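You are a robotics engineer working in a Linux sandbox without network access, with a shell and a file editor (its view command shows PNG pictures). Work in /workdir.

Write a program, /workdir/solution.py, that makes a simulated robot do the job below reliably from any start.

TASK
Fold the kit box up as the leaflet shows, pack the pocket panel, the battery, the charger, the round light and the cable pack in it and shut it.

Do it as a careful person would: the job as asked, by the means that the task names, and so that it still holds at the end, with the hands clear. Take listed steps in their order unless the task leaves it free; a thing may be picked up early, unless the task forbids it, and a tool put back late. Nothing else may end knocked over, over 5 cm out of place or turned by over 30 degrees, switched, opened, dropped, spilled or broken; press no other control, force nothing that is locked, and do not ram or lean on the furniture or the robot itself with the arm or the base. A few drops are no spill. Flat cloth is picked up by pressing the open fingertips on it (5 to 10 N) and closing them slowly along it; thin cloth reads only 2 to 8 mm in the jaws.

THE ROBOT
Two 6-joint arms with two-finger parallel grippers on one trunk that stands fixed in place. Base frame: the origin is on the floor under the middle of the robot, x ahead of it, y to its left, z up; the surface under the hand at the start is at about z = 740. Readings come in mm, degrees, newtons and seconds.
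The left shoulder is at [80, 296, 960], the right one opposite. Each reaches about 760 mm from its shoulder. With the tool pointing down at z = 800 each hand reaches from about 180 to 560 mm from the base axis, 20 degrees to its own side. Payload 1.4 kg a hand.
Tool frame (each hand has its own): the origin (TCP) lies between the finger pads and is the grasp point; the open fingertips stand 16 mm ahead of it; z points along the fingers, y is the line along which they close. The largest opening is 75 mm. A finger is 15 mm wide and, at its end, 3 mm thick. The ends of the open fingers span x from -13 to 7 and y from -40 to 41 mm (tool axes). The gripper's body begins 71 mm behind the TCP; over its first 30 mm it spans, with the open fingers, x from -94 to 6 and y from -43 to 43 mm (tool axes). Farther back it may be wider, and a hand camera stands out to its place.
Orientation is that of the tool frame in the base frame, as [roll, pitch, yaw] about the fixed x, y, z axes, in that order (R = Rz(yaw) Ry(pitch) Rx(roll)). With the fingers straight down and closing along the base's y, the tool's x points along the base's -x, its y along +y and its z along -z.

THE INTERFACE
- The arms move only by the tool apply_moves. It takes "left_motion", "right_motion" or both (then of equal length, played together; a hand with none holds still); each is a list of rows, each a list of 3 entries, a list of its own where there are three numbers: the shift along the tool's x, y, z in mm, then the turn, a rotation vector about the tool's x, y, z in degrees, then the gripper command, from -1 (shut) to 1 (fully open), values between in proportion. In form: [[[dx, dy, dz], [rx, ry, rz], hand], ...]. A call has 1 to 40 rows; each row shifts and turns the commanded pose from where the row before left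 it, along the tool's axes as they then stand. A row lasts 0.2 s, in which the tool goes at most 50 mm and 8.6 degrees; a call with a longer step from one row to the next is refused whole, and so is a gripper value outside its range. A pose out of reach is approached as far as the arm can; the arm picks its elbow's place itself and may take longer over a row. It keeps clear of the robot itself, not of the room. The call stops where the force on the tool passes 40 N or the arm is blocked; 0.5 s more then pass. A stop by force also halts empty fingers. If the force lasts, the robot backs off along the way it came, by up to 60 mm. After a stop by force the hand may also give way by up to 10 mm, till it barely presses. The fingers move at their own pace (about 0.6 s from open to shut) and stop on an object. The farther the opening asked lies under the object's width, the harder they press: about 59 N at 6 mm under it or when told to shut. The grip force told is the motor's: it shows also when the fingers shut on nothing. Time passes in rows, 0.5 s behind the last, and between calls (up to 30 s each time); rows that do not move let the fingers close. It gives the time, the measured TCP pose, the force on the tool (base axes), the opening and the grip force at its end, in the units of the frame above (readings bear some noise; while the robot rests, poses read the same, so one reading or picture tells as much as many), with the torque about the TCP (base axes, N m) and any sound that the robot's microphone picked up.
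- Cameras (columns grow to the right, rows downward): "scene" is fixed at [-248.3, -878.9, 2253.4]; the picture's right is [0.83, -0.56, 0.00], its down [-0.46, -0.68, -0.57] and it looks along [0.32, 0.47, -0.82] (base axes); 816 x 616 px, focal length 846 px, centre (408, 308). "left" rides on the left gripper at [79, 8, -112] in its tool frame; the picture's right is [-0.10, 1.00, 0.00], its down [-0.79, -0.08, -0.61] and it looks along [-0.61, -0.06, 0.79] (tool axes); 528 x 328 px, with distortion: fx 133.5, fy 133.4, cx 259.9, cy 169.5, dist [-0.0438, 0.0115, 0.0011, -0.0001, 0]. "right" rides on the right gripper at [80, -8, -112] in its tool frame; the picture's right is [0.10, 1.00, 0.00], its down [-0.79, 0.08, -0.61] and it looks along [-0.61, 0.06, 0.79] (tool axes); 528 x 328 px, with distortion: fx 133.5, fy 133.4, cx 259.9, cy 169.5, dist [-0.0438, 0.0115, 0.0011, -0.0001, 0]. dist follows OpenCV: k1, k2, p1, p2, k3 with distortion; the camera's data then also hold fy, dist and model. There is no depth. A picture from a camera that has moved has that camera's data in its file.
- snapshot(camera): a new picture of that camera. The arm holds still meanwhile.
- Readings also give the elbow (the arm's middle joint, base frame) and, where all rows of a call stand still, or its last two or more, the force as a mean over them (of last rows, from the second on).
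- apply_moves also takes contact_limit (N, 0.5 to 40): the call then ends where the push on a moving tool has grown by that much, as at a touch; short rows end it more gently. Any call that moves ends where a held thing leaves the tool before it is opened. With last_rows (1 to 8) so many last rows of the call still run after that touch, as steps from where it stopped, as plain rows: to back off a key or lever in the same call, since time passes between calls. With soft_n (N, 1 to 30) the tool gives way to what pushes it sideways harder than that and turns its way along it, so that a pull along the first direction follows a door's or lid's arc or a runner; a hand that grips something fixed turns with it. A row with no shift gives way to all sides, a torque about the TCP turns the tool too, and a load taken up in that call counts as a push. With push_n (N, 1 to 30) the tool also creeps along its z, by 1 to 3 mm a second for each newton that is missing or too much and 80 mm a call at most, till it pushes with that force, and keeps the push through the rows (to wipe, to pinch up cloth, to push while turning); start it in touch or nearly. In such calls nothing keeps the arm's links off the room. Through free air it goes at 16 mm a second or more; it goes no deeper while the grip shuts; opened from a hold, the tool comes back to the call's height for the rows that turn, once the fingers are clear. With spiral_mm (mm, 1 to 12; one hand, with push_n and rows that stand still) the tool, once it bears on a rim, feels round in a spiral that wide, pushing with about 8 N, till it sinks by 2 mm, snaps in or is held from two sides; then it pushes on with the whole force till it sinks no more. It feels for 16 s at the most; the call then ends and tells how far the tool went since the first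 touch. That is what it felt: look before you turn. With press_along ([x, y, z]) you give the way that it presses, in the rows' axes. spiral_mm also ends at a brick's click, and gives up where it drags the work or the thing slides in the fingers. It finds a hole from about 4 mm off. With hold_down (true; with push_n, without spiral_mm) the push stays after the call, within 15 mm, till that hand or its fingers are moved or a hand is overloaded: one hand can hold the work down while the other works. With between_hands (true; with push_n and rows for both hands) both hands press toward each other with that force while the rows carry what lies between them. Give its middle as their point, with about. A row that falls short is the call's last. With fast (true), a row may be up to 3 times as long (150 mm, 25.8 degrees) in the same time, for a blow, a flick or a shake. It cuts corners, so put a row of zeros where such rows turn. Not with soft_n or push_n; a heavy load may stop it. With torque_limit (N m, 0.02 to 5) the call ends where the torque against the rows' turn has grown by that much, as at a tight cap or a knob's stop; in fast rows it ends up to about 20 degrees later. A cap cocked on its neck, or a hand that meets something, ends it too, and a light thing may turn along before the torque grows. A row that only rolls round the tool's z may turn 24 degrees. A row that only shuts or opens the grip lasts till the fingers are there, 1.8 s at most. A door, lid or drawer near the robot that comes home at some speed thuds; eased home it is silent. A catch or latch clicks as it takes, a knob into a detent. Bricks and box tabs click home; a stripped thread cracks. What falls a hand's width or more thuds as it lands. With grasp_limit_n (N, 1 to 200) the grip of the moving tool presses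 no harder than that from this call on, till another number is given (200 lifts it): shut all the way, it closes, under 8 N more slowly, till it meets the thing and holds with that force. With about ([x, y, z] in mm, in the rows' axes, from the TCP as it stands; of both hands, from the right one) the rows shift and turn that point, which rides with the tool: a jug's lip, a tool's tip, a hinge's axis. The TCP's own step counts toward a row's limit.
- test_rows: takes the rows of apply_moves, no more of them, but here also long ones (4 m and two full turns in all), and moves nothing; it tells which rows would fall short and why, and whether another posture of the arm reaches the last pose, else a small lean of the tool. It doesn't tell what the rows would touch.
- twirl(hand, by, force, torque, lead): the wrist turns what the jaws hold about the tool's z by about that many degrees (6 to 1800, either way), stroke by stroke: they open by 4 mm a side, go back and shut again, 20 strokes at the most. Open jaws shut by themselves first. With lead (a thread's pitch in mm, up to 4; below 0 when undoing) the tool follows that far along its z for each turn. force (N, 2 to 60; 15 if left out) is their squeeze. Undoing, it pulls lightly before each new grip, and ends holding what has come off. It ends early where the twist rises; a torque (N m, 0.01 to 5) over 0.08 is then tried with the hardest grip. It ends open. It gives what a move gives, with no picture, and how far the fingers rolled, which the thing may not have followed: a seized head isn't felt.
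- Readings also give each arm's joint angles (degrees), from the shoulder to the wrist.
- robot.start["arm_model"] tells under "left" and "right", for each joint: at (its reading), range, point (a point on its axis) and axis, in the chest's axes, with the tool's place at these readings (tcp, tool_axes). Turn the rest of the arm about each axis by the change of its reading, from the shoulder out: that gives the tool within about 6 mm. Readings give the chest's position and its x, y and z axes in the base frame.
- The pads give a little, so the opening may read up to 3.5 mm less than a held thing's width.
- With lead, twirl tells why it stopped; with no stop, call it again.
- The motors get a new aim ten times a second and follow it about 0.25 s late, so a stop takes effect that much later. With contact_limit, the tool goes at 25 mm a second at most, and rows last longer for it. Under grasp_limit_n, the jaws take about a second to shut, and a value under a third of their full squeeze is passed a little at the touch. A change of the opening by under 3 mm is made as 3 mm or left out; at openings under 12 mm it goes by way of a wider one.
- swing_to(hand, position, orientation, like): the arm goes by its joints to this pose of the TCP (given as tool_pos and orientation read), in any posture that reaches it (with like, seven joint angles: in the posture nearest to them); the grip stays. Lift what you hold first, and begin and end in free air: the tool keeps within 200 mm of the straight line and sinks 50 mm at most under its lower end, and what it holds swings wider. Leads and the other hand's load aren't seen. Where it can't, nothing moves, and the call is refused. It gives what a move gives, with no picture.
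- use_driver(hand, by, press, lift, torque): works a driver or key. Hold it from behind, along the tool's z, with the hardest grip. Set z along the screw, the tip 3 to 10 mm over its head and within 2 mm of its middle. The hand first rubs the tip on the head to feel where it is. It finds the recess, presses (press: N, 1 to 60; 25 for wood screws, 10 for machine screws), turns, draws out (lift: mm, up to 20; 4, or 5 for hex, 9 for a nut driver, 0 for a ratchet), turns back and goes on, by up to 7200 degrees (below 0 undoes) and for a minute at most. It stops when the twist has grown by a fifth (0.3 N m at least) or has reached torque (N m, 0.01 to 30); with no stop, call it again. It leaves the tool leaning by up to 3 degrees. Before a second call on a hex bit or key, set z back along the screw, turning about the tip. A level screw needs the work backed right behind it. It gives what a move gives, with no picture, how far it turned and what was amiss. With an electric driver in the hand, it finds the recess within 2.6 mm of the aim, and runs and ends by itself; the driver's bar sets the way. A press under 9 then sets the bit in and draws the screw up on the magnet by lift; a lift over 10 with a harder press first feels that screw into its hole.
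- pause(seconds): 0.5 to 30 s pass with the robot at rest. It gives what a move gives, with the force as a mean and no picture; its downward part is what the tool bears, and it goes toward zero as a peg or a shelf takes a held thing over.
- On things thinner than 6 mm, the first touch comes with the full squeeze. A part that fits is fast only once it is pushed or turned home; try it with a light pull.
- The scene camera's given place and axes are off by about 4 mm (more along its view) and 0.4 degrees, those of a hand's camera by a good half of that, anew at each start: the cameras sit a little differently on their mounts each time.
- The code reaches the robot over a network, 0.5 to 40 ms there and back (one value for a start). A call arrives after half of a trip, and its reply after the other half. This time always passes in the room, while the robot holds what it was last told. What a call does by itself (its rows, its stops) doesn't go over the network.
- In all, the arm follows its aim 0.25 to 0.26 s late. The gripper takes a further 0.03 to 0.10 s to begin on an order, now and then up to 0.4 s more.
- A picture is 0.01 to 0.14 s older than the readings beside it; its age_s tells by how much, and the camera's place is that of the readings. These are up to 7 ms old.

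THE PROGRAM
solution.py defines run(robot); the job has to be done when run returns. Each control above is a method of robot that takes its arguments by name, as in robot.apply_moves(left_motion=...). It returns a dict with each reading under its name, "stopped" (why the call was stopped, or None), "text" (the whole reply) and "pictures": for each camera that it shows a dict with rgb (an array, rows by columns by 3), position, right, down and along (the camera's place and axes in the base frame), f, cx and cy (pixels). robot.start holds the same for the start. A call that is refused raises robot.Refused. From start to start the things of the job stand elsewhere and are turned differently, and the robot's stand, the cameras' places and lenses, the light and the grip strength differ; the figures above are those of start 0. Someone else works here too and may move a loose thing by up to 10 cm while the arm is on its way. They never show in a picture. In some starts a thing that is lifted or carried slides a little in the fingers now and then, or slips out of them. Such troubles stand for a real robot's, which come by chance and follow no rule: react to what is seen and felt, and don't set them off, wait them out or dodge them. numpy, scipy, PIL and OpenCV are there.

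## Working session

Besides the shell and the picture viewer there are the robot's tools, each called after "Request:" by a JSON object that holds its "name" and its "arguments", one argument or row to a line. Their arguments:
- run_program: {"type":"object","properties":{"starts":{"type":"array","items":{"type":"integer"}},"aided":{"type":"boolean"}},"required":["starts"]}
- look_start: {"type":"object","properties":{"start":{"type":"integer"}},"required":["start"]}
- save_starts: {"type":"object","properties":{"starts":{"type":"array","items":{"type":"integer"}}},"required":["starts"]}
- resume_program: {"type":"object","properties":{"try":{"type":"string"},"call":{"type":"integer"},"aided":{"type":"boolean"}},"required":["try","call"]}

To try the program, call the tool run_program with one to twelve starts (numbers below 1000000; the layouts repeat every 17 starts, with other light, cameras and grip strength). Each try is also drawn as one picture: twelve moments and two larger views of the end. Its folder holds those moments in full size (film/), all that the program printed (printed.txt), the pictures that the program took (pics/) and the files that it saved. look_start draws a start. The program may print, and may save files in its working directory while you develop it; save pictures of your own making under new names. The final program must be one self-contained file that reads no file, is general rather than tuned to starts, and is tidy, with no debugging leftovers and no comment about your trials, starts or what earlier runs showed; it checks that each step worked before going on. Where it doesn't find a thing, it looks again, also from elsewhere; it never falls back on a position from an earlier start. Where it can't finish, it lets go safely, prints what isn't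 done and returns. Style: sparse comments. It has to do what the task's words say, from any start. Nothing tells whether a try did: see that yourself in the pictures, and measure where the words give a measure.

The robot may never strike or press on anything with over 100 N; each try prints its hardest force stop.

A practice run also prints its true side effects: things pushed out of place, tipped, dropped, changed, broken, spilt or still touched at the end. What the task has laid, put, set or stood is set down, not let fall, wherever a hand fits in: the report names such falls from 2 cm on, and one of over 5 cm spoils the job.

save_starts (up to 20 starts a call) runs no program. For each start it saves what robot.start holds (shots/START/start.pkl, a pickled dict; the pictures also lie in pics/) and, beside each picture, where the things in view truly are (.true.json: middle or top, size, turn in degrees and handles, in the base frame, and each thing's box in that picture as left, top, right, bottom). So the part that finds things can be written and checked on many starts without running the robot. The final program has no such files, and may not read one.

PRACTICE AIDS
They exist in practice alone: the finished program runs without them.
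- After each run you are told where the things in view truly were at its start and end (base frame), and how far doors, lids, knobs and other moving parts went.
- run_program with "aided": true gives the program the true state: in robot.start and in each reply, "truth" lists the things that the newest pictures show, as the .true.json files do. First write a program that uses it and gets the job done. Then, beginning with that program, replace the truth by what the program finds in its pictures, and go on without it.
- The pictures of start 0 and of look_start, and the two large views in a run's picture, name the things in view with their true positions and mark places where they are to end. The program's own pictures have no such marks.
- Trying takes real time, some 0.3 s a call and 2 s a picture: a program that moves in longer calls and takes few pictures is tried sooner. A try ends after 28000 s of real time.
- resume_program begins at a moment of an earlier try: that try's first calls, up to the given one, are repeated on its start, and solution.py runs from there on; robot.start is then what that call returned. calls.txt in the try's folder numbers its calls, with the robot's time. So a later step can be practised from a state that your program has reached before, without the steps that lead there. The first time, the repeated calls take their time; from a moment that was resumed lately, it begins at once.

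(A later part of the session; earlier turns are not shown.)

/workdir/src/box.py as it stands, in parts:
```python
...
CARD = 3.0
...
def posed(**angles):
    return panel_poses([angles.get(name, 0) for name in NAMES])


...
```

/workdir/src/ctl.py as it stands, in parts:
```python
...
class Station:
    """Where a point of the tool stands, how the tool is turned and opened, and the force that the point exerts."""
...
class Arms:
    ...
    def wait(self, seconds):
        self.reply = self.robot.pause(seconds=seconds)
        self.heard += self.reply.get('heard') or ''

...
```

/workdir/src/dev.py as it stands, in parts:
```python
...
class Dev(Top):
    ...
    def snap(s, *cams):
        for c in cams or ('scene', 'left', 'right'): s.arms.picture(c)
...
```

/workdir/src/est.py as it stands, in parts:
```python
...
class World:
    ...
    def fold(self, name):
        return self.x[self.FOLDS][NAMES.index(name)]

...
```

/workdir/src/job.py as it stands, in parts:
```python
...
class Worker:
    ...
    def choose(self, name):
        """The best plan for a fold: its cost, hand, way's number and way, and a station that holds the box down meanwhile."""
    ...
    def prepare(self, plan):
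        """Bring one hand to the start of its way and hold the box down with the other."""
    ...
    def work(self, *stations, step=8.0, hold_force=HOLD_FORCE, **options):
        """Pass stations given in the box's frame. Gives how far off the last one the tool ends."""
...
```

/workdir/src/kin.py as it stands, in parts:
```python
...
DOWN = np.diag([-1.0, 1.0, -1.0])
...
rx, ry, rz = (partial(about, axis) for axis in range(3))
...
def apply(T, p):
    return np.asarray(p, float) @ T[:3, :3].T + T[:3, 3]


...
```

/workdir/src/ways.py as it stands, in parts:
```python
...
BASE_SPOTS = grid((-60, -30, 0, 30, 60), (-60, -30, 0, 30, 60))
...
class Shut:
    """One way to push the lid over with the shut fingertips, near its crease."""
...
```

```bash
cd /workdir && for f in ways job move fold top plan; do diff tmp/src_064/$f.py src/$f.py; done; cat src/dev.py src/logr.py; cat sum.sh sh3.sh; cat tmp/lib.py; cat exp/all.py; cat mk.py
```

```text
42c42
<         self.moving = [*self.bent] + [other for other in CREASES if PANELS[other][0] in self.bent]
---
>         self.moving = [*self.bent] + [other for other in NAMES if PANELS[other][0] in self.bent]
140,142c140,147
<     """Raises the back wall and the lid together, by the lid's far end."""
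<     TILT, YIELD, BITE, PRY = 30, 30, 8.5, (2, 6, 12, 20, 30, 42)
<     SEAT, OVERLAP, LENGTH, CHAIN = 5, 15, 227.7, ('back', 'lid')
---
>     """Raises the back wall and the lid together, by the flap's edge or, once that is folded, by its crease."""
>     SEAT, YIELD, BITE, PRY = 2.2, 30, 8.5, (2, 6, 12, 20, 30, 42)
>     OVERLAP, LENGTH, CHAIN = 9, 227.7, ('back', 'lid')
> 
>     def __init__(self, world, *way):
>         self.flap, self.TILT = (44, 7) if world.fold('flap') < 30 else (0, 30)
>         self.LENGTH += self.flap
>         super().__init__(world, *way)
151,154c156,165
<         onward = self.torque(angle) / self.length
<         if angle + self.TILT >= 90:
<             return self.finger(angle, -self.OVERLAP, 1, onward)
<         return self.finger(angle, 0, 2, onward, self.OVERLAP)
---
>         """The finger leans in under the edge, then draws outward so that the back wall rises and the lid stays straight."""
>         onward, inward = self.torque(angle) / Rear.LENGTH, np.interp(angle, (5, 15, 45), (2, 1, -1))
>         overlap = np.interp(angle, (5, 30, 106), (self.OVERLAP, 22 + 0.8 * self.flap, 15 + 0.8 * self.flap))
>         tilt = np.interp(angle, (5, 20, 45, 85), (self.TILT, 50, 50, 30))
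>         if angle + tilt >= 90:
>             return self.finger(angle, -overlap, inward, onward).but(R=rx(tilt - self.TILT) @ self.R)
>         return self.finger(angle, 0, inward, onward, overlap).but(R=rx(tilt - self.TILT) @ self.R)
> 
>     def leave(self, angle, beyond):
>         return self.finger(angle, beyond).but(R=self.bend(angle).R)
157,158c168
<         return [self.above(45), self.above(0), self.pry(self.now, 9), *map(self.bend, (22, 45, 70, 106)),
<                 self.finger(45, 30)]
---
>         return [self.above(45), self.above(0), self.pry(self.now, 9), *map(self.bend, (22, 45, 70, 106)), self.leave(45, 20)]
118,119c118,120
<         standing, best = self.obstacles(ways[0].moving), (np.inf,)
<         swept = np.unique(np.vstack([self.obstacles(ways[0].held, **folds) for folds in [{}] + ways[0].swept()]), axis=0)
---
>         pressed = dict(base=self.world.fold('back'), lid=0) if name in ON_THE_LID else {}
>         standing, best = self.obstacles(ways[0].moving, **pressed), (np.inf,)
>         swept = np.unique(np.vstack([self.obstacles(ways[0].held, **pressed, **folds) for folds in [{}] + ways[0].swept()]), axis=0)
46,49c46,49
<     def tow(self, goal, walls):
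<         """Move the box by one of these raised walls."""
<         grips, extra, plans = [], [], []
<         for wall, along, flip, lean in product(walls, (-45, 0, 45), (-1, 1), (0, -15, 15, -30, 30)):
---
>     def tow(self, goal, tilt):
>         """Take the box by a raised side wall to a pose, and its base to a tilt."""
>         walls, grips, plans = self.raised_walls(), [], []
>         for wall, along, flip, lean in product(walls, (-45, 0, 45), (-1, 1), (0, -10, 10, -20, 20, -30, 30)):
51,52c51,52
<             extra.append(abs(lean) / 10 + along / 60)
<         stations = stack([stack([grip, grip.raised(50)]) for grip in grips])
---
>         ends = self, self.with_box_at(goal, tilt)
>         bases = [posed(base=end.world.fold('base'))['base'] for end in ends]
54,56c54,59
<             costs = extra + np.max([hardship(self.world, hand, stations.within(T), self.with_box_at(T).obstacles(walls))[0]
<                                     for T in (self.world.box(), goal)], (0, 2))
<             plans.append((costs.min(), hand, costs.argmin()))
---
>             costs = []
>             for end, base in zip(ends, bases):
>                 at = stack(grips).within(end.world.box() @ base)
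>                 costs.append(hardship(self.world, hand, stack([at, at.raised(50)]), end.obstacles(walls))[0].max(0)
>                              + 6 * np.linalg.norm(at.R[:, :2, 2], axis=1) + stack(grips).place[:, 1] / 60)
>             plans.append((np.max(costs, 0).min(), hand, np.max(costs, 0).argmin()))
58,59c61
<         grip, shut = grips[best], grips[best].but(opening=0)
<         print('TOUCH', round(cost), self.hand, grip.place)  # DEV
---
>         print('TOUCH', round(cost), self.hand, grips[best].place, grips[best].R[:, 2], 'tilt', round(tilt))  # DEV
61a64
>         grip = grips[best].within(bases[0])
65,67c68,71
<         way = inv(self.world.box()) @ goal
<         self.work(*[shut] * 5, *[shut.within(between(np.eye(4), way, t)) for t in (0.3, 0.7, 1, 1, 1, 1)],
<                   *[grip.within(way)] * 4, step=12)
---
>         way, first = inv(self.world.box()) @ goal, self.world.fold('base')
>         path = [grips[best].within(between(np.eye(4), way, t) @ posed(base=first + t * (tilt - first))['base'])
>                 for t in (0, 0, 0, 0, 0, 0.1, 0.3, 0.5, 0.7, 0.9, 1, 1, 1, 1)]
>         self.work(*[s.but(opening=0) for s in path], *[path[-1]] * 4, path[-1].raised(20), path[-1].raised(50), step=12)
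69a74
>         self.world.expect('base', tilt, 4 * (tilt > 0))
72c77,89
<     def with_box_at(self, pose):
---
>     def raised_walls(self):
>         return [name for name in ('side+', 'side-') if self.world.fold(name) > 75]
> 
>     def shift(self, goal, tilt):
>         unsure = [['base']] if tilt or self.world.fold('base') else []
>         if self.raised_walls():
>             self.tow(goal, tilt)
>         else:
>             self.slide(goal)
>         self.withdraw()
>         self.look(unsure, (*HANDS, 'scene'))
> 
>     def with_box_at(self, pose, tilt):
75a93
>         trial.world.expect('base', tilt, 0)
84c102,103
<         rim = np.vstack([apply(T, RIMS[name]) for name, T in panel_poses(self.world.x[World.FOLDS]).items()])
---
>         rim = np.vstack([apply(T, RIMS[name]) for tilt in {0, self.world.fold('base')}
>                          for name, T in panel_poses([tilt, *self.world.x[World.FOLDS][1:]]).items()])
110c129
<             for name in set(stage) & set(CREASES):
---
>             for name in set(stage) & set(NAMES):
120c139
<         cost, goal = min(cost - 2, 45), None
---
>         cost, goal, tilt = min(cost - 2, 45), None, self.world.fold('base')
122c141
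<             cost, goal = min((cost, goal), (cost_of(self.with_box_at(pose)), pose), key=lambda pair: pair[0])
---
>             cost, goal = min((cost, goal), (cost_of(self.with_box_at(pose, tilt)), pose), key=lambda pair: pair[0])
125,134c144,147
<         if goal is None:
<             return False
<         print('PLACE', round(cost), np.r_[goal[:2, 3], atan2d(goal[1, 0], goal[0, 0])].round())  # DEV
<         if walls := [name for name in ('side+', 'side-') if self.world.fold(name) > 75]:
<             self.tow(goal, walls)
<         else:
<             self.slide(goal)
<         self.withdraw()
<         self.look(cameras=(*HANDS, 'scene'))
<         return True
---
>         if goal is not None:
>             print('PLACE', round(cost), np.r_[goal[:2, 3], atan2d(goal[1, 0], goal[0, 0])].round())  # DEV
>             self.shift(goal, tilt)
>         return goal is not None
95c95
<             self.world.expect(name, 90, 1)
---
>             self.world.expect(name, 89.5, 0)
118c118
<         self.work(*[way.bend(angle).but(force=0 * EZ) for angle in (85, 70, 55)], way.finger(50, 15), way.finger(45, 30), step=15)
---
>         self.work(*[way.bend(angle).but(force=0 * EZ) for angle in (85, 70, 55)], way.leave(50, 10), way.leave(45, 20), step=15)
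3c3
< STAGES = (('side+', 'side-'), ('fear+', 'fear-', 'bear+', 'bear-'), ('front',), ('wing+', 'wing-'), ('flap',), ('back',),
---
> STAGES = (('side+', 'side-'), ('fear+', 'fear-', 'bear+', 'bear-'), ('front',), ('back',), ('wing+', 'wing-'), ('flap',),
6,7c6,7
< ENOUGH = {'side': (80, 'front'), 'fear': (72, 'front'), 'bear': (80, 'back'), 'wing': (87, 'back'), 'flap': (57, 'back'),
<           'back': (22, 'lid'), 'lid': (86, None)}
---
> ENOUGH = {'side': (80, 'front'), 'fear': (72, 'front'), 'bear': (80, 'back'), 'back': (30, 'lid'),
>           'wing': (87, 'pocket panel'), 'flap': (57, 'pocket panel'), 'lid': (86, None)}
16a17,18
>     if name in ON_THE_LID:
>         return [['base'], [name]]
23c25
<         for name in CREASES:
---
>         for name in NAMES:
80c82,83
<         self.look(2 * [group for name in names for group in disturbed_by(name)], (*HANDS, 'scene'))
---
>         unsure = [['base']] * ('back' in self.finished) + 2 * [group for name in names for group in disturbed_by(name)]
>         self.look(unsure, (*HANDS, 'scene'))
92c95,99
<                 (self.pack_next if packing else self.fold_next)(names, stages[1:])
---
>                 if (names[0] in ON_THE_LID) != (self.world.fold('base') > 0):
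>                     self.shift(self.world.box(), self.world.fold('back') * (names[0] in ON_THE_LID))
>                     self.mark('tip' if names[0] in ON_THE_LID else 'untip')  # DEV
>                 else:
>                     (self.pack_next if packing else self.fold_next)(names, stages[1:])
75c75
<     poses = panel_poses([folds.get(name, world.fold(name)) for name in CREASES])
---
>     poses = panel_poses([folds.get(name, world.fold(name)) for name in NAMES])


import base64, zlib, traceback
def _note(j, tag, *more, est=False):
    r = j.arms.robot; a = j.arms; w = j.world; extra = ''
    if est:
        extra = f"| est {w.x[World.BOX][[0, 1, 5]]} " + ' '.join(f"{n}={w.fold(n):.0f}~{np.sqrt(w.P[68 + i, 68 + i]):.0f}" for i, n in enumerate(NAMES) if abs(w.fold(n)) > 1.5)
    elif j.hand: extra = f"F {a.force(j.hand) @ w.box()[:3, :3]} w{a.width(j.hand):.0f}"
    print(f"{a.reply['clock']:.0f}s", tag, *more, r.state(), extra, *[f'[{k}]' for k in ('click', 'thud', 'crack') if k in a.reply['text']])
Worker.note = _note
Top = globals().get('Job', globals().get('Packer', Folder))
class Dev(Top):
    def __init__(s, robot):
        super().__init__(robot); s.r = robot; s.marks = {}
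        if STATE:
            d = pickle.loads(zlib.decompress(base64.b64decode(STATE)))
            un = lambda v: Station(**v['ST']) if isinstance(v, dict) and 'ST' in v else v
            s.world.x, s.world.P, s.arms.command, s.arms.opening, s.arms.settled, robot.n = d[:6]
            if len(s.world.x) == 82: s.world.x = np.insert(s.world.x, 68, 0); s.world.P = np.insert(np.insert(s.world.P, 68, 0, 0), 68, 0, 1); s.world.expect('base', 0, 0)
            s.arms.station = {h: un(v) for h, v in d[6].items()}; s.world.table_edge = MAP[d[7]['table_top']][:, 0].min()
            vars(s).update({k: un(v) for k, v in d[7].items()})
    def mark(s, name):
        en = lambda v: {'ST': vars(v)} if isinstance(v, Station) else v
        d = (s.world.x, s.world.P, s.arms.command, s.arms.opening, s.arms.settled, s.r.n, {h: en(v) for h, v in s.arms.station.items()},
             {k: en(v) for k, v in vars(s).items() if k not in ('world', 'arms', 'r', 'marks')})
        s.marks[name] = (s.r.n, base64.b64encode(zlib.compress(pickle.dumps(d))).decode())
        print('MARK', name, s.r.n)
    def survey(s):
        if s.table_top is None: super().survey()
    def truebox(s):
        b = s.r.truth['kit box']; return np.array([*b['centre'][:2], 0, 0, 0, wrap(b['yaw'] + 180)])
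    def truecal(s):
        w = s.world
        s.travel(REST)
        w.reset(World.BOX, s.truebox(), [.3, .3, 0, 0, 0, .3])
        s.look('scene')
        c = apply(w.box(), (0, -75, 0))
        for side, pitch, roll, z in [(0, 0, 0, 130), (25, -20, 80, 90), (0, -30, -80, 90), (30, 10, -60, 60), (-15, 0, 70, 60), (0, -35, 0, 60)]:
            goals = {}
            for h in HANDS:
                k = SIDE[h]; p = c + w.box()[:3, 1] * np.sign(w.box()[1, 1]) * k * 170 + (0, 0, z)
                q = ik(h, frame(rz(atan2d(p[1] - 300 * k, p[0] - 60)) @ ry(pitch) @ rx(-k * side) @ rz(-k * roll) @ DOWN, p))
                if slack(q) > 5: goals[h] = q
            if goals: s.travel(goals); print([w.absorb(s.arms.picture(h)) for h in goals], end=' ')
        s.mark('cal')
    def snap(s, *cams):
        for c in cams or ('scene', 'left', 'right'): s.arms.picture(c)
def run(robot):
    import sys; keep = sys.stdout; sys.stdout = open('out.txt', 'w')
    robot = Logged(robot); d = Dev(robot)
    try: main(d)
    except Failed as e: print('FAILED', e, [f.name for f in traceback.extract_tb(e.__traceback__)][2:])
    except Exception: print(traceback.format_exc()[-700:])
    finally: robot.save(); pickle.dump(d.marks, open('marks.pkl', 'wb')); sys.stdout.close(); sys.stdout = keep


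import pickle, time
np.set_printoptions(precision=1, suppress=True, linewidth=200)
wrap = lambda a: (a + 180) % 360 - 180
class Logged:
    def __init__(s, robot):
        s.r = robot; s.start = robot.start; s.Refused = robot.Refused
        s.log = [('start', {}, s.strip(robot.start))]; s.n = 0; s.t0 = time.time()
        s.truth = {t['name']: t for t in robot.start.get('truth', [])}; s.fresh = set(s.truth)
    def strip(s, r):
        r = dict(r); r['pictures'] = {k: {a: b for a, b in v.items() if a != 'rgb'} for k, v in r.get('pictures', {}).items()}
        return r
    def __getattr__(s, name):
        def f(**kw):
            r = getattr(s.r, name)(**kw); s.n += 1
            s.log.append((name, kw, s.strip(r)))
            s.fresh = set()
            for t in r.get('truth', []): s.truth[t['name']] = t; s.fresh.add(t['name'])
            return r
        return f
    def save(s):
        pickle.dump(s.log, open('log.pkl', 'wb')); print('real', round(time.time() - s.t0), 'cpu', round(time.process_time()))
    def state(s):
        if not s.truth: return ''
        b = s.truth['kit box']
        return f"#{s.n} b{b['centre'][0]:.0f},{b['centre'][1]:.0f},{wrap(b['yaw'] + 180):.0f}{' TILT%d' % b['tilt'] if b['tilt'] else ''} " + ' '.join(''.join(w[0] for w in n.split()[2:]).replace('bw','BW').replace('fw','FW') + f"={s.truth[n]['now']:.0f}" for n in sorted(s.truth) if 'now' in s.truth[n] and s.changed(n))
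    def item(s, n):
        t = s.truth.get(n) if n in s.fresh else None
        return f"true {t['centre']} {t['yaw']}{' TILT%d' % t['tilt'] if t['tilt'] else ''}" if t else ''
    told = {}
    def changed(s, n):
        if abs(s.truth[n]['now'] - s.told.get(n, 0)) < 1.3: return False
        s.told[n] = s.truth[n]['now']; return True
for d in runs/$1*; do echo "== ${d#runs/}"; grep -E "MARK|Trying|FAILED|PLACE|real|Error|REGAIN|route|!!|DRAG|Not done" $d/out.txt | sed -E 's/.*MARK //; s/stopped in row [0-9]+ //; s/; the commanded pose.*//; s/the held thing left the tool/LOST/; s/Trying again, as/TRY/; s/ +/ /g; s/ -?0\.( -?0\.)+//; s/\.([] ])/\1/g' | tr '\n' ';' | cut -c1-${2:-900}; echo; done
# sh3.sh run from to [width]
sed -n "/$2/,/$3/p" runs/$1/out.txt | grep -v -E "s held |MARK" | sed -E 's/\| est \[[^]]*\]/|/; s/(front|top|inner|side.|.ear.)=(8|9)[0-9]~[0-9]+ ?//g; s/ +/ /g; s/\[ /[/g; s/\.([] ])/\1/g; s/ \]/]/g' | cut -c1-${4:-150}
import pickle,glob,json,sys,os,time
for f in ['kin','box','est','see','ctl','plan','ways','job','move','fold','pack','top']:
    if os.path.exists(f'/workdir/src/{f}.py'): exec(compile(open(f'/workdir/src/{f}.py').read(),f'/workdir/src/{f}.py','exec'))
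np.set_printoptions(precision=1,suppress=True,linewidth=200)
def truth(s):
    t=json.load(open(glob.glob(f'/workdir/shots/{s}/pics/*scene.true.json')[0]))
    return {x['name']:x for x in t['things']}
def start(s): return pickle.load(open(f'/workdir/shots/{s}/start.pkl','rb'))
def truebox(s):
    b=truth(s)['kit box'];return frame(rz(b['yaw']+180),(*b['centre'][:2],740))
class FakeRobot:
    """ideal arms, no pictures"""
    Refused=RuntimeError
    def __init__(s,st):
        s.start=start(st);s.T={h:read_pose(s.start,h) for h in HANDS};s.w={h:75 for h in HANDS};s.log=[(0,0,{})];s.n=0;s.t=0
    def reply(s):
        r={'heard':'click','text':'','stopped':None,'clock':s.t}
        for h in HANDS:
            r[h+'_tool_pos']=s.T[h][:3,3];r[h+'_orientation']=Rotation.from_matrix(s.T[h][:3,:3]).as_euler('xyz',degrees=True);r[h+'_grip_width']=s.w[h];r[h+'_ft_force']=[0,0,0]
        return r
    def item(s,n): return ''
    def pause(s,seconds): s.t+=seconds;return s.reply()
    def apply_moves(s,fast=False,**k):
        n=0
        for h in HANDS:
            for d,r,g in k.get(h+'_motion',[]):
                assert np.linalg.norm(d)<=50*(1+2*fast) and np.linalg.norm(r)<=8.6*(1+2*fast),(d,r)
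                s.T[h]=s.T[h]@frame(rot(r),d);s.w[h]=(g+1)*37.5;n=len(k[h+'_motion'])
        s.t+=n*.2+.5;s.n+=1
        return s.reply()
def fake(cls,x,y,yaw):
    j=cls(FakeRobot(3));j.world.x[World.BOX]=x,y,0,0,0,yaw
    j.look=lambda *a,**k:0;j.mark=lambda n:0;j.note=lambda *a,**k:0;j.arms.miss=lambda h:np.zeros(3)
    return j
def survey(s):
    out,tr=pickle.load(open(glob.glob(f'/workdir/runs/05[01]_start{s+17}/survey.pkl')[0],'rb'))
    return [Picture(*o[:3]) for o in out]
def sheet(ims,cols,out='tmp/m.png'):
    H=max(i.shape[0] for i in ims);W=max(i.shape[1] for i in ims)
    o=np.zeros((H*((len(ims)+cols-1)//cols),W*cols,3),'u1')
    for k,i in enumerate(ims): o[k//cols*H:k//cols*H+i.shape[0],k%cols*W:k%cols*W+i.shape[1]]=np.clip(i,0,255)
    cv2.imwrite(out,o[...,::-1])
def surveyed(s):
    P=survey(s);P=[P[-1]]+P[:2]+P[3:13];w=World();w.x,w.P=pickle.load(open('/workdir/tmp/worlds.pkl','rb'))[s];return w,P
def picfiles(run):
    log=pickle.load(open(f'/workdir/runs/{run}/log.pkl','rb'));fs=sorted(glob.glob(f'/workdir/runs/{run}/pics/*.png'))
    snaps=[i for i,l in enumerate(log) if l[0]=='snapshot'];fs=[f for f in fs if not os.path.basename(f).startswith('000')]
    return dict(zip(snaps[::-1],fs[::-1]))
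TN={'front':'front wall','top':'wall top','inner':'inner wall','back':'back wall','lid':'lid','flap':'lid flap','side+':'left side','side-':'right side','fear+':'left front ear','fear-':'right front ear','bear+':'left back ear','bear-':'right back ear','wing+':'left lid wing','wing-':'right lid wing'}
def trueworld(log,i):
    T={}
    for l in log[:i+1]:
        for t in l[2].get('truth',[]): T[t['name']]=t
    w=World();b=T['kit box'];w.x[World.BOX]=*b['centre'][:2],0,0,0,b['yaw']+180
    for n in NAMES[1:]: w.expect(n,T['kit box '+TN[n]]['now'],1)
    w.expect('base',b['tilt'],0);w.x[World.BOX][:2]+=(w.box()[:2,1]*91.5*(1-cosd(b['tilt'])))
    return w,T
def rowposes(log,i,h):
    rows=log[i][1].get(h+'_motion',[]);j=max(k for k in range(i) if 'left_tool_pos' in log[k][2]);T=read_pose(log[j][2],h);out=[T]
    for d,r,g in rows: T=T@frame(rot(r),d);out.append(T)
    return np.array(out)
def state(run,mark):
    import zlib,base64
    d=pickle.loads(zlib.decompress(base64.b64decode(pickle.load(open(f'/workdir/runs/{run}/marks.pkl','rb'))[mark][1])))
    j=Job(FakeRobot(3));j.world.x,j.world.P,j.arms.command,j.arms.opening=d[:4];vars(j).update(d[7]);j.world.table_edge=MAP[j.table_top][:,0].min();j.note=lambda *a,**k:0
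    w=j.world
    if len(w.x)==82: w.x=np.insert(w.x,68,0);w.P=np.insert(np.insert(w.P,68,0,0),68,0,1);w.expect('base',0,0)
    return j
def picture(run,i):
    log=pickle.load(open(f'/workdir/runs/{run}/log.pkl','rb'));cam=log[i][1]['camera'];data=dict(log[i][2]['pictures'][cam]);data['rgb']=cv2.imread(picfiles(run)[i])[...,::-1]
    q=None
    if cam in HANDS:
        j=max(k for k in range(i) if 'left_tool_pos' in log[k][2]);q=ik(cam,read_pose(log[j][2],cam))
    return Picture(cam,data,q)
def main(d):
    d.do()
import sys,pickle,glob,os
# mk.py exp.py [run mark]
st=None
if len(sys.argv)>2:
    f=glob.glob(f'runs/{sys.argv[2]}*/marks.pkl')[0]
    n,st=pickle.load(open(f,'rb'))[sys.argv[3]];print('resume',os.path.dirname(f),'at call',n)
parts=[f for f in ['kin','box','est','see','ctl','plan','ways','job','move','fold','pack','top','logr','dev'] if os.path.exists(f'src/{f}.py')]
s=''.join(open(f'src/{f}.py').read() for f in parts)+f'\nSTATE={st!r}\n'+open(sys.argv[1]).read()
compile(s,'solution.py','exec');open('solution.py','w').write(s)
```

```bash
cd /workdir && ls; ls start0/pics; ls tmp | head -80; cat tmp/s2.py
```

```text
build.py
dry.sh
exp
mk.py
mont.py
pics
runs
sh2.sh
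sh3.sh
shots
show.sh
solution.py
src
start0
sum.sh
tmp
000_left.json
000_left.png
000_right.json
000_right.png
000_scene.json
000_scene.png
a.py
an1.py
an2.py
an3.py
b.py
c1.py
c2.py
cal.pkl
dry.py
e1.py
e2.py
e3.py
e4.py
e5.py
e6.py
e7.py
ed.py
flat.py
k.py
k2.py
k3.py
leaf8.png
lib.py
m.png
m0.png
m1.png
m2.png
m3.png
map.py
mkset.py
near.py
o.png
o2.png
r.py
rect1.png
rect10.png
rect13.png
rect15.png
rect16.png
rect7.png
rect8.png
rect9.png
s1.py
s2.py
s3.py
s4.py
s5.py
s6.py
s7.py
s8.py
sights.pkl
solution_064.py
src_049
src_051
src_056
src_058
src_061
src_064
src_old
surr.pkl
t.py
t1.py
t2.py
t3.py
t4.py
t5.py
t6.py
t7.py
t8.py
v1.py
v2.py
v3.py
worlds.pkl
exec(open('tmp/lib.py').read())
run,calls=sys.argv[1],eval(sys.argv[2])
log=pickle.load(open(f'runs/{run}/log.pkl','rb'))
for i in calls:
    name,kw,r=log[i]
    print(i,name,{k:(len(v) if 'motion' in k else v) for k,v in kw.items()},r.get('stopped'),r['clock'] if 'clock' in r else '')
    print('   extra',{k:v for k,v in r.items() if not re.match(r'(left|right)_|chest|truth|pictures|text|cmd|clock|stopped',k)})
    if 'cmd' in r:
        for h in HANDS:
            q=ik(h,read_pose(r,h));c=ik(h,r['cmd'][h])
            print('  ',h,'q',q,'cmd-q',c-q,'F',r[h+'_ft_force'],'pos',r[h+'_tool_pos'],'trunk',round(float(room_to_trunk(told_body(h,c,0)))),'slack',round(float(slack(c))))
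        print('   between',room_between(*[told_body(h,ik(h,r['cmd'][h]),0) for h in HANDS]).round())
```

View /workdir/tmp/leaf8.png

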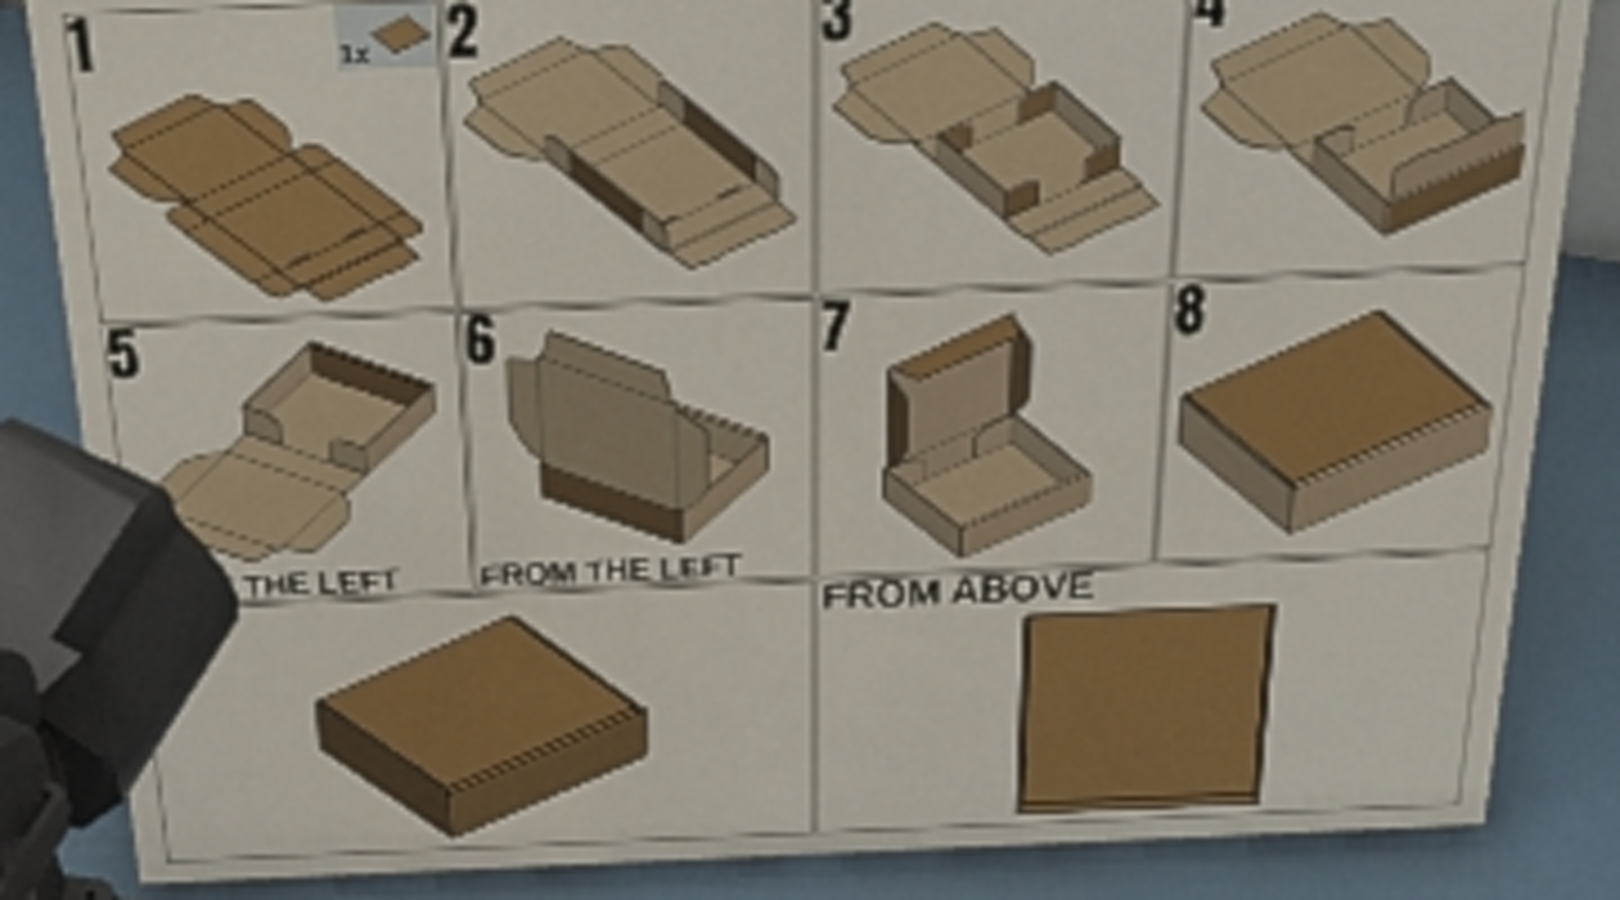

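```bash
cd /workdir && sh sum.sh 069 1500; ls runs/069_start85 runs/069_start85/film
```

```text
== 069_start108
cal 20;untip 29;TRY the finger slipped over the edge.;side- 62;PLACE 3 [ 404 -130 -156];side+ 91;fear+ 102;fear- 113;bear+ 124;PLACE 3 [ 376 -150 -164];bear- 144;!! 159 (right hand): LOST;front 166;PLACE 8 [ 334 -110 -172];TRY the finger slipped over the edge.;TRY the finger slipped over the edge.;TRY the finger slipped over the edge.;TRY the finger slipped over the edge.;TRY the finger slipped over the edge.;TRY the finger slipped over the edge.;TRY the finger slipped over the edge.;TRY the finger slipped over the edge.;FAILED a step keeps failing ['do'];real 1452 cpu 477;

== 069_start78
cal 20;untip 29;side+ 49;side- 69;fear+ 80;fear- 91;fear- 102;bear+ 113;bear- 124;!! 139 (left hand): LOST;front 146;!! 153 (left hand): the force on the tool passed its limit at 40 N (the readings are from after the stop);TRY a hand was held up.;PLACE 6 [418 10 -8];TRY the finger slipped over the edge.;TRY the finger slipped over the edge.;back 209;tip 218;wing+ 237;PLACE 6 [404 70 -8];REGAIN [0, 0] [38, 0] [444 53 -15] [];TRY the box has moved.;REGAIN [87, 56, 0] [167, 266, 306] [427 -13 -15] [('base', 1), ('back', 28), ('lid', 8)];tip 255;PLACE 5 [404 70 -8];route 112.3 [ 76 -18 -8] [50 50 50];TRY the finger slipped over the edge.;route 51.8 [56 -6 -6] [6 0 0];REGAIN [0, 23, 0] [232, 196, 184] [282 107 23] [('base', 28), ('lid', 19), ('wing-', 46)];TRY the finger slipped over the edge.;route 11.5 [53 44 -0] [0 0 0];REGAIN [272, 163, 195] [289, 191, 234] [283 107 22] [('wing-', -10)];PLACE 2 [306 110 24];route 93.9 [ 80 -13 -10] [50 50 50];REGAIN [0, 0] [0, 12] [316 117 19] [];TRY the box has moved.;route 68.9 [ 89 -4 -12] [0 0 0];tip 315;tip 324;TRY the finger slipped over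 the edge.;REGAIN [120, 79, 89] [178, 129, 259] [327 116 16] [('base', 1), ('back', 21)];back 349;FAILED a step keeps failing ['do'];real 1799 cpu 576;

== 069_start82
cal 20;side+ 40;TRY the finger slipped over the edge.;side- 73;fear- 84;bear- 95;PLACE 0 [390 30 -8];fear+ 115;bear+ 126;front 147;TRY the finger slipped over the edge.;back 175;REGAIN [43, 0, 0] [0, 114, 0] [389 29 -5] [('base', 4)];tip 184;tip 193;REGAIN [0, 53] [0, 118] [390 26 -5] [('base', 11), ('wing+', 106)];wing+ 212;PLACE 5 [376 70 8];PLACE 4 [376 90 8];route 65.6 [ 47 2 -14] [32 50 50];REGAIN [0, 0] [0, 16] [383 80 8] [];wing- 249;back 261;tip 270;route 12.5 [71 25 -1] [50 41 50];REGAIN [103, 0] [160, 108] [373 81 10] [];REGAIN [94, 102] [198, 154] [372 82 10] [('base', 18), ('back', 32)];flap 288;route 28.3 [63 26 -6] [ 0 50 0];REGAIN [0, 0] [0, 86] [365 121 11] [];TRY the box has moved.;REGAIN [152, 0, 0] [211, 235, 187] [378 49 11] [('base', 1)];pocket panel 310;battery 323;charger 336;round light 349;cable pack 362;lid 384;real 1683 cpu 446;

== 069_start85
cal 20;side+ 40;side- 60;fear+ 71;fear- 82;PLACE 3 [376 130 -16];bear- 102;PLACE 0 [320 10 -8];bear+ 122;front 147;TRY the finger slipped over the edge.;TRY the finger slipped over the edge.;TRY the finger slipped over the edge.;TRY the finger slipped over the edge.;TRY the finger slipped over the edge.;TRY the finger slipped over the edge.;TRY the finger slipped over the edge.;TRY the finger slipped over the edge.;FAILED a step keeps failing ['do'];real 1319 cpu 387;

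runs/069_start85:
calls.txt
film
film.png
log.pkl
marks.pkl
out.txt
pics
printed.txt
solution.py

runs/069_start85/film:
00_0s.png
01_18s.png
02_82s.png
03_108s.png
04_138s.png
05_213s.png
06_287s.png
07_429s.png
08_514s.png
09_623s.png
10_793s.png
11_808s.png
```

```bash
cd /workdir && rm -rf tmp/src_069 && cp -r src tmp/src_069 && cat > exp/lay.py <<'E'
class Lay:
    name, moving, held, spots = 'back', Shut.moving, (), BASE_SPOTS
    def __init__(self, world, along, roll):
        self.back, self.lid, self.along, self.cost = world.fold('back'), world.fold('lid'), along, 0
        self.R = rz(roll) @ DOWN
        self.spot_costs = np.square((self.spots[:, 0] - along) / 60)
        self.tag = f'{along} {roll}'
    def push(self, share, force=0.0, gap=0.0):
        T = posed(back=share * self.back, lid=share * self.lid)['lid']
        return Station(apply(T, (self.along, -220, CARD + 1 + gap)), rx(-share * 15) @ self.R, 0, -force * T[:3, 2])
    def sketch(self): return [self.push(1, gap=25), self.push(.5, 1), self.push(0, 8)]
    def swept(self): return []
_wf = ways_for
def ways_for(world, name):
    return [Lay(world, *w) for w in product((-30, 0, 30), range(0, 360, 45))] if name == 'lay' else _wf(world, name)
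def main(d):
    way = d.prepare(d.choose('lay'))
    for secs in (0.5, 5, 15):
        d.work(*[way.push(s, 3 * (1 - s)) for s in np.linspace(1, 0, 6)], way.push(0, 8), hold_force=14)
        d.snap('scene'); d.note('down', d.lm)
        d.arms.wait(secs)
        d.work(*[way.push(s) for s in np.linspace(0, 1, 6)], way.push(1, gap=25), hold_force=14)
        d.snap('scene'); d.note('up')
        d.arms.wait(10); d.snap('scene'); d.note('later')
    d.arms.wait(30); d.snap('scene'); d.note('later')
E
python3 mk.py exp/lay.py 069_start82 back; grep -n "MARK back" runs/069_start82/out.txt; sh sh3.sh 069_start82 "MARK front" "MARK tip" 170; python3 - <<'E'
import pickle,glob
for r in ['068_start75','069_start78','069_start82','067_start75','066_start75']:
    print(r,{k:v[0] for k,v in pickle.load(open(f'/workdir/runs/{r}/marks.pkl','rb')).items() if k in('back','front','tip')})
E
```

```text
resume runs/069_start82 at call 261
112:MARK back 175
177:MARK back 261
PLAN back right [30 -91.5] flip -1 lean 0 cost 6.0 [0 4.6 30 -30 60]
396s look [180, 190] #150 b392,27,-9 | 
399s hold [0.3 -1.9 1.1] #151 b392,27,-9 F [-1 -0.1 -0.6] w75
401s down 0.7 #152 b392,27,-9 F [-0.3 -0.8 10.2] w75
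404s edge [0.4 -0.6 -1.5] #153 b392,27,-9 l=5 F [1.2 -6.6 0.1] w75
413s edge [1.3 15.5 -3.5] #154 b392,27,-9 ls=89 F [-0.9 -0.9 -1.7] w75
Trying again, as the finger slipped over the edge.
419s look [210, 311, 293] #160 b393,27,-9 l=0 | 
PLAN back right [30 -91.5] flip -1 lean 0 cost 7.5 [1.5 4.6 30 -30 60]
452s look [180, 195] #163 b393,27,-9 | 
455s hold [1 -0.9 0.2] #164 b393,27,-9 F [-0.8 0.8 1.1] w75
457s down 0.5 #165 b393,27,-9 F [1.1 -0.1 9.6] w75
459s edge [2.1 -0.3 -1.1] #166 b393,27,-9 l=7 F [0.7 -6.7 -0.1] w75
468s edge [2.3 10.7 -1.1] #167 b393,27,-9 l=36 lf=3 F [3.4 -0.9 1.3] w75
474s rel #168 b393,27,-9 l=4 lf=1 F [-0.6 -0.8 0.9] w75
482s edge [-0.2 1.8 0.5] #169 b393,27,-9 l=34 F [-2.5 -1 -1.2] w75
486s 100 [2.3 6.2 3.5] #170 b393,27,-9 l=36 F [-0.9 -3.1 -1] w75
500s look [168, 226] #175 b394,26,-9 l=16 | back=36~1 lid=13~2 
TOUCH 1 left [-101.5 -45 27.5] [0 -0.3 -0.9] tilt 36
505s look [101, 59] #178 b394,26,-9 BW=34 | back=35~1 lid=14~1 
513s slid [0.8 -0.4 -1.7] #180 b392,26,-9 l=14 F [-0.1 0.6 -0.9] w36
REGAIN [43, 0, 0] [0, 114, 0] [389 29 -5] [('base', 4)]
514s look [0, 114, 0] #184 b392,26,-9 | back=35~1 lid=15~1 
068_start75 {'back': 164, 'tip': 223}
069_start78 {'front': 146, 'back': 349, 'tip': 324}
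069_start82 {'front': 147, 'back': 261, 'tip': 270}
067_start75 {'back': 178, 'tip': 250}
066_start75 {'back': 153}
```

```bash
cd /workdir && python3 mk.py exp/lay.py 068_start75 back; tail -2 runs/068_start75/calls.txt; sed -n '1,16p' runs/068_start75/out.txt | cut -c1-140
```

```text
resume runs/068_start75 at call 164
268 735.5 s snapshot
269 735.5 s snapshot
MARK cal 138
PLAN back right [-30.  -91.5] flip -1 lean 0 cost 7.5 [  0.   5.  42.   0. -30.]
363s look [188, 249] #141 b378,68,-8 FW=90 iw=94 lbe=95 ls=89 rbe=95 rs=89 wt=85 | est [377.9  68.8  -8. ] front=89~0 top=90~1 inner=90~1 si
365s hold [ 2.9  1.8 -0.8] #142 b378,68,-8  F [ 0.5  0.7 -1.2] w75
368s down 0.5 #143 b378,68,-8  F [0.8 0.7 8.9] w75
370s edge [-0.5  0.1 -0.5] #144 b378,68,-8 BW=4 l=5 F [ 0.5 -5.3 -2. ] w75
370s rel #144 b378,68,-8  F [ 0.5 -5.3 -2. ] w75
378s edge [-0.5  3.5  4.2] #145 b378,68,-8 BW=0 rfe=90 F [-0.4  0.1 -1.6] w75
382s 100 [1.  6.1 5.4] #146 b378,68,-8  F [-1.5 -2.3 -2.1] w75
396s look [179, 331] #151 b378,68,-8 l=-0 | est [377.7  69.4  -8. ] front=89~1 top=90~2 inner=90~2 side+=89~1 fear+=90~2 bear+=94~2 side-=88
MARK back 151
PLAN back right [  0.  -91.5] flip -1 lean 0 cost 7.7 [ 0.  7. 42. 30. 30.]
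428s look [167, 222] #154 b378,68,-8 lfe=90 | est [377.4  69.8  -8. ] front=89~0 top=90~2 inner=90~2 side+=88~0 fear+=90~2 bear+=95~2 side-=
432s hold [ 0.7 -2.7  2.6] #155 b378,68,-8  F [ 0.3 -0.3 -0.1] w75
434s down 0.1 #156 b378,68,-8  F [ 1.1 -0.8 10.8] w75
437s edge [ 1.4 -0.7 -1. ] #157 b378,68,-8 l=5 F [-0.  -6.2 -2.4] w75
```

Request:
{"name": "resume_program", "arguments": {
  "try": "068_start75",
  "call": 164,
  "aided": true
}}

```text
start 75: the program ran to its end; ended at 587 s after 27 calls; force stops 0; side effects: kb box is still touched; picture: runs/070_start75/film.png
truly, at the start (base frame, mm): kit box middle [473.0, 50.0, 741.0], turned 179.0 degrees; pocket panel middle [641.0, -399.0, 748.0], turned 122.0 degrees; kit box inside top [473.0, 48.0, 743.0], turned 179.0 degrees; battery middle [412.0, -360.0, 749.0], turned -60.0 degrees; charger middle [467.0, 505.0, 749.0], turned 126.0 degrees; round light middle [622.0, 303.0, 749.0], turned -10.0 degrees; cable pack middle [352.0, 330.0, 749.0], turned -107.0 degrees; kit box right back ear middle [343.0, -65.0, 741.0], turned to 0.0 degrees (shut 90.0, open 0.0); kit box right front ear middle [348.0, 170.0, 741.0], turned to -0.0 degrees (shut 90.0, open 0.0); kit box right lid wing middle [350.0, -182.0, 741.0], turned to 0.0 degrees (shut 90.0, open 0.0); kit box inner wall middle [477.0, 227.0, 741.0], turned to -0.0 degrees (shut 90.0, open 0.0); kit box wall top middle [477.0, 198.0, 741.0], turned to -0.0 degrees (shut 90.0, open 0.0); kit box back wall middle [471.0, -68.0, 741.0], turned to -0.0 degrees (shut 90.0, open 0.0); kit box front wall middle [476.0, 168.0, 741.0], turned to -0.0 degrees (shut 90.0, open 0.0); kit box lid middle [468.0, -181.0, 741.0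], turned to 0.0 degrees (shut 90.0, open 0.0); kit box right side middle [345.0, 53.0, 741.0], turned to 0.0 degrees (shut 90.0, open 0.0)
truly, at the end (base frame, mm): kit box middle [378.0, 68.0, 741.0], turned 172.0 degrees; pocket panel middle [641.0, -399.0, 748.0], turned 122.0 degrees; kit box inside top [377.0, 66.0, 743.0], turned 172.0 degrees; battery middle [412.0, -360.0, 749.0], turned -60.0 degrees; charger middle [467.0, 505.0, 749.0], turned 126.0 degrees; round light middle [622.0, 303.0, 749.0], turned -10.0 degrees; cable pack middle [352.0, 330.0, 749.0], turned -107.0 degrees; kit box inner wall middle [390.0, 152.0, 769.0], turned to 94.4 degrees (shut 90.0, open 0.0); kit box front wall middle [391.0, 159.0, 768.0], turned to 89.5 degrees (shut 90.0, open 0.0); kit box right front ear middle [318.0, 166.0, 769.0], turned to 89.6 degrees (shut 90.0, open 0.0); kit box wall top middle [390.0, 156.0, 795.0], turned to 84.8 degrees (shut 90.0, open 0.0); kit box right side middle [277.0, 83.0, 768.0], turned to 88.9 degrees (shut 90.0, open 0.0); kit box right back ear middle [293.0, -6.0, 769.0], turned to 94.7 degrees (shut 90.0, open 0.0); kit box back wall middle [361.0, -49.0, 742.0], turned to 0.1 degrees (shut 90.0, open 0.0); kit box left side middle [479.0, 53.0, 768.0], turned to 88.9 degrees (shut 90.0, open 0.0); kit box lid middle [344.0, -161.0, 745.0], turned to 2.2 degrees (shut 90.0, open 0.0)
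truly, parts that move: kit box right back ear turns from 90 (shut) to 0 (open) degrees: 0 at the start, 0 to 94.8 on the way, 94.7 at the end; kit box right front ear turns from 90 (shut) to 0 (open) degrees: -0 at the start, -0 to 89.6 on the way, 89.6 at the end; kit box right lid wing turns from 90 (shut) to 0 (open) degrees: 0 at the start, 0 to 0.1 on the way, 0.1 at the end; kit box inner wall turns from 90 (shut) to 0 (open) degrees: -0 at the start, -0 to 94.4 on the way, 94.4 at the end; kit box wall top turns from 90 (shut) to 0 (open) degrees: -0 at the start, -0 to 84.9 on the way, 84.8 at the end; kit box back wall turns from 90 (shut) to 0 (open) degrees: -0 at the start, -0 to 90.6 on the way, 0.1 at the end; kit box front wall turns from 90 (shut) to 0 (open) degrees: -0 at the start, -0 to 89.5 on the way, 89.5 at the end; kit box lid turns from 90 (shut) to 0 (open) degrees: 0 at the start, -0.1 to 20.9 on the way, 2.2 at the end
```

```bash
cd /workdir && cut -c1-150 runs/070*/out.txt
```

```text
PLAN back right -30 0 cost 0.1 [  0.    0.1  15.  -30.   30. ]
470s look [198, 181] #167 b378,68,-8 BW=39 FW=90 iw=94 lbe=95 ls=89 l=7 rbe=95 rfe=90 rs=89 wt=85 | est [376.8  70.5  -7.9] front=89~0 top=89~2 inner=
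473s hold [ 1.   0.2 -1.6] #168 b378,68,-8  F [-0.3 -0.8  0.6] w0
478s down [ 3.5  0.3 -1.9] #170 b378,68,-8 BW=0 l=-0 F [ 0.2 -0.5  4.3] w0
484s up #173 b378,68,-8 l=3 F [-1.2 -1.7  0.1] w0
494s later #175 b378,68,-8  F [-1.2 -0.1 -0.8] w0
499s down [ 2.   0.9 -2.2] #177 b378,68,-8 l=-0 F [-0.5  1.   8.5] w0
510s up #180 b378,68,-8 l=2 F [-1.6 -1.6 -1. ] w0
520s later #182 b378,68,-8  F [ 0.4  0.2 -2. ] w0
525s down [ 4.   1.2 -2.2] #184 b378,68,-8 l=-0 F [ 1.4  1.4 10.1] w0
545s up #187 b378,68,-8 l=2 F [-2.3 -2.5  0.7] w0
556s later #189 b378,68,-8  F [-0.3 -1.5  0.6] w0
586s later #191 b378,68,-8  F [-0.6  0.3  0.1] w0
real 129 cpu 8
```

```bash
cd /workdir && cp tmp/src_064/* src/ && cp tmp/src_069/logr.py src/ && python3 - <<'E'
exec(open('tmp/ed.py').read())
print(open('tmp/ed.py').read())
E
diff tmp/src_064/est.py tmp/src_069/est.py; diff tmp/src_064/box.py tmp/src_069/box.py;  diff tmp/src_064/kin.py tmp/src_069/kin.py; diff tmp/src_064/dev.py tmp/src_069/dev.py | cut -c1-200; ls runs/070_start75/pics | head -20
```

```text
def sub(f,a,b,n=1):
    f=f if '/' in f or '.' in f else f'src/{f}.py'
    s=open(f).read(); assert s.count(a)>=1,(f,a); assert n==0 or s.count(a)==1,('many',f,a); open(f,'w').write(s.replace(a,b))
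def block(f,start,end,new):
    f=f if '/' in f or '.' in f else f'src/{f}.py'
    s=open(f).read(); i=s.index(start); j=s.index(end,i+1) if end else len(s); open(f,'w').write(s[:i]+new+s[j:])

2a3,5
> SHAPE = 6 + len(NAMES)  # the box's pose and folds
> 
> 
54c57
<     SCENE, BOX, FOLDS = slice(56, 62), slice(62, 68), slice(68, 82)
---
>     SCENE, BOX, FOLDS, SIZE = slice(56, 62), slice(62, 68), slice(68, 83), 83
62,63c65,66
<         self.x, self.table_edge = np.zeros(82), 0.0
<         spread = np.r_[self.ARM_SPREAD, self.ARM_SPREAD, 4, 4, 9, 0.35, 0.35, 0.35, np.zeros(20)]
---
>         self.x, self.table_edge = np.zeros(self.SIZE), 0.0
>         spread = np.r_[self.ARM_SPREAD, self.ARM_SPREAD, 4, 4, 9, 0.35, 0.35, 0.35, np.zeros(SHAPE)]
106c109
<         return self.x[self.FOLDS][CREASES.index(name)]
---
>         return self.x[self.FOLDS][NAMES.index(name)]
109c112
<         index = np.arange(82)[index]
---
>         index = np.arange(self.SIZE)[index]
116c119
<         self.reset(self.FOLDS.start + CREASES.index(name), angle, spread)
---
>         self.reset(self.FOLDS.start + NAMES.index(name), angle, spread)
120c123,124
<         self.P[self.FOLDS, self.FOLDS] += np.diag(np.square(fold * (self.x[self.FOLDS] > 5)))
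---
>         free = (self.x[self.FOLDS] > 5) & (self.P.diagonal()[self.FOLDS] > 1e-4)
>         self.P[self.FOLDS, self.FOLDS] += np.diag(np.square(fold * free))
141c145
<         shifts = np.eye(82)[self.BOX][[0, 1, 5]] * [[1], [1], [0.3]]
---
>         shifts = np.eye(self.SIZE)[self.BOX][[0, 1, 5]] * [[1], [1], [0.3]]
148c152
<             axes = np.eye(82)[self.FOLDS][[CREASES.index(name) for name in names]]
---
>             axes = np.eye(self.SIZE)[self.FOLDS][[NAMES.index(name) for name in names]]
163c167
<             if abs(afresh.x - self.x).max() > 6: print('REGAIN' if sum(other) > sum(counts) + 10 else 'regain', counts, other, afresh.x[self.BOX][[0, 1, 5]].round(), [(n, round(afresh.fold(n))) for n in CREASES if abs(afresh.fold(n) - self.fold(n)) > 6])  # DEV
---
>             if abs(afresh.x - self.x).max() > 6: print('REGAIN' if sum(other) > sum(counts) + 10 else 'regain', counts, other, afresh.x[self.BOX][[0, 1, 5]].round(), [(n, round(afresh.fold(n))) for n in NAMES if abs(afresh.fold(n) - self.fold(n)) > 6])  # DEV
166a171,172
>         if self.fold('base') < 8:
>             self.expect('base', 0, 0)
172,173c178,179
<         G = np.zeros((20, 82))
<         G[6:, self.FOLDS] = np.eye(14)
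---
>         G = np.zeros((SHAPE, self.SIZE))
>         G[6:, self.FOLDS] = np.eye(len(NAMES))
184c190
<         S = G @ self.P @ G.T + 1e-8 * np.eye(20)
---
>         S = G @ self.P @ G.T + 1e-8 * np.eye(SHAPE)
193c199
<             gain = self.P @ G.T @ np.linalg.inv(np.eye(20) + information @ G @ self.P @ G.T)
---
>             gain = self.P @ G.T @ np.linalg.inv(np.eye(SHAPE) + information @ G @ self.P @ G.T)
232c238
<     J = np.zeros((len(X), 20))
---
>     J = np.zeros((len(X), SHAPE))
237c243
<         while name != 'base':
---
>         while name:
240c246
<             J[own, 5 + NAMES.index(name)] = np.radians(np.cross(X[own] - apply(T, point), slope[own]) @ T[:3, :3] @ axis)
---
>             J[own, 6 + NAMES.index(name)] = np.radians(np.cross(X[own] - apply(T, point), slope[own]) @ T[:3, :3] @ axis)
259c265
<     prior, d, reach = np.linalg.inv(S), np.zeros(20), None
---
>     prior, d, reach = np.linalg.inv(S), np.zeros(SHAPE), None
269c275
<         move = np.zeros(20)
---
>         move = np.zeros(SHAPE)
12c12
<     """name: (parent, point on the crease, axis of folding, outline)."""
---
>     """name: (parent, point on the crease, axis of folding, outline). The base's angle is its tilt off the table."""
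14c14
<         'base': (None, None, None, both_halves([(101.5, -91.5), (101.5, 91.5)])),
---
>         'base': (None, (0, -91.5), EX, both_halves([(101.5, -91.5), (101.5, 91.5)])),
36c36
<         panels[name] = (parent, point and np.array([*point, CARD / 2]), axis, outline)
---
>         panels[name] = (parent, np.array([*point, CARD / 2]), axis, outline)
42c42
< CREASES = NAMES[1:]
---
> ON_THE_LID = 'wing+', 'wing-', 'flap'
46,48c46,47
<     poses = {'base': np.eye(4)}
<     for name, angle in zip(CREASES, angles):
<         parent, point, axis, _ = PANELS[name]
---
>     poses = {}
>     for (name, (parent, point, axis, _)), angle in zip(PANELS.items(), angles):
50c49
<         poses[name] = poses[parent] @ frame(R, point - R @ point)
---
>         poses[name] = poses.get(parent, np.eye(4)) @ frame(R, point - R @ point)
55c54
<     return panel_poses([angles.get(name, 0) for name in CREASES])
---
>     return panel_poses([angles.get(name, 0) for name in NAMES])
62,65d61
< def wrap(a):
<     return (a + 180) % 360 - 180
< 
< 
7c7
<         extra = f"| est {w.x[World.BOX][[0, 1, 5]]} " + ' '.join(f"{n}={w.fold(n):.0f}~{np.sqrt(w.P[68 + i, 68 + i]):.0f}" for i, n in enumerate(CREASES) if abs(w.fold(n)) > 1.5)
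---
>         extra = f"| est {w.x[World.BOX][[0, 1, 5]]} " + ' '.join(f"{n}={w.fold(n):.0f}~{np.sqrt(w.P[68 + i, 68 + i]):.0f}" for i, n in enumerate(NAMES) if abs(w.fold(n)) > 1.5)
18a19
>             if len(s.world.x) == 82: s.world.x = np.insert(s.world.x, 68, 0); s.world.P = np.insert(np.insert(s.world.P, 68, 0, 0), 68, 0, 1); s.world.expect('base', 0, 0)
199_right.json
199_right.png
201_left.json
201_left.png
202_right.json
202_right.png
205_scene.json
205_scene.png
208_scene.json
208_scene.png
210_scene.json
210_scene.png
212_scene.json
212_scene.png
215_scene.json
215_scene.png
217_scene.json
217_scene.png
219_scene.json
219_scene.png
```

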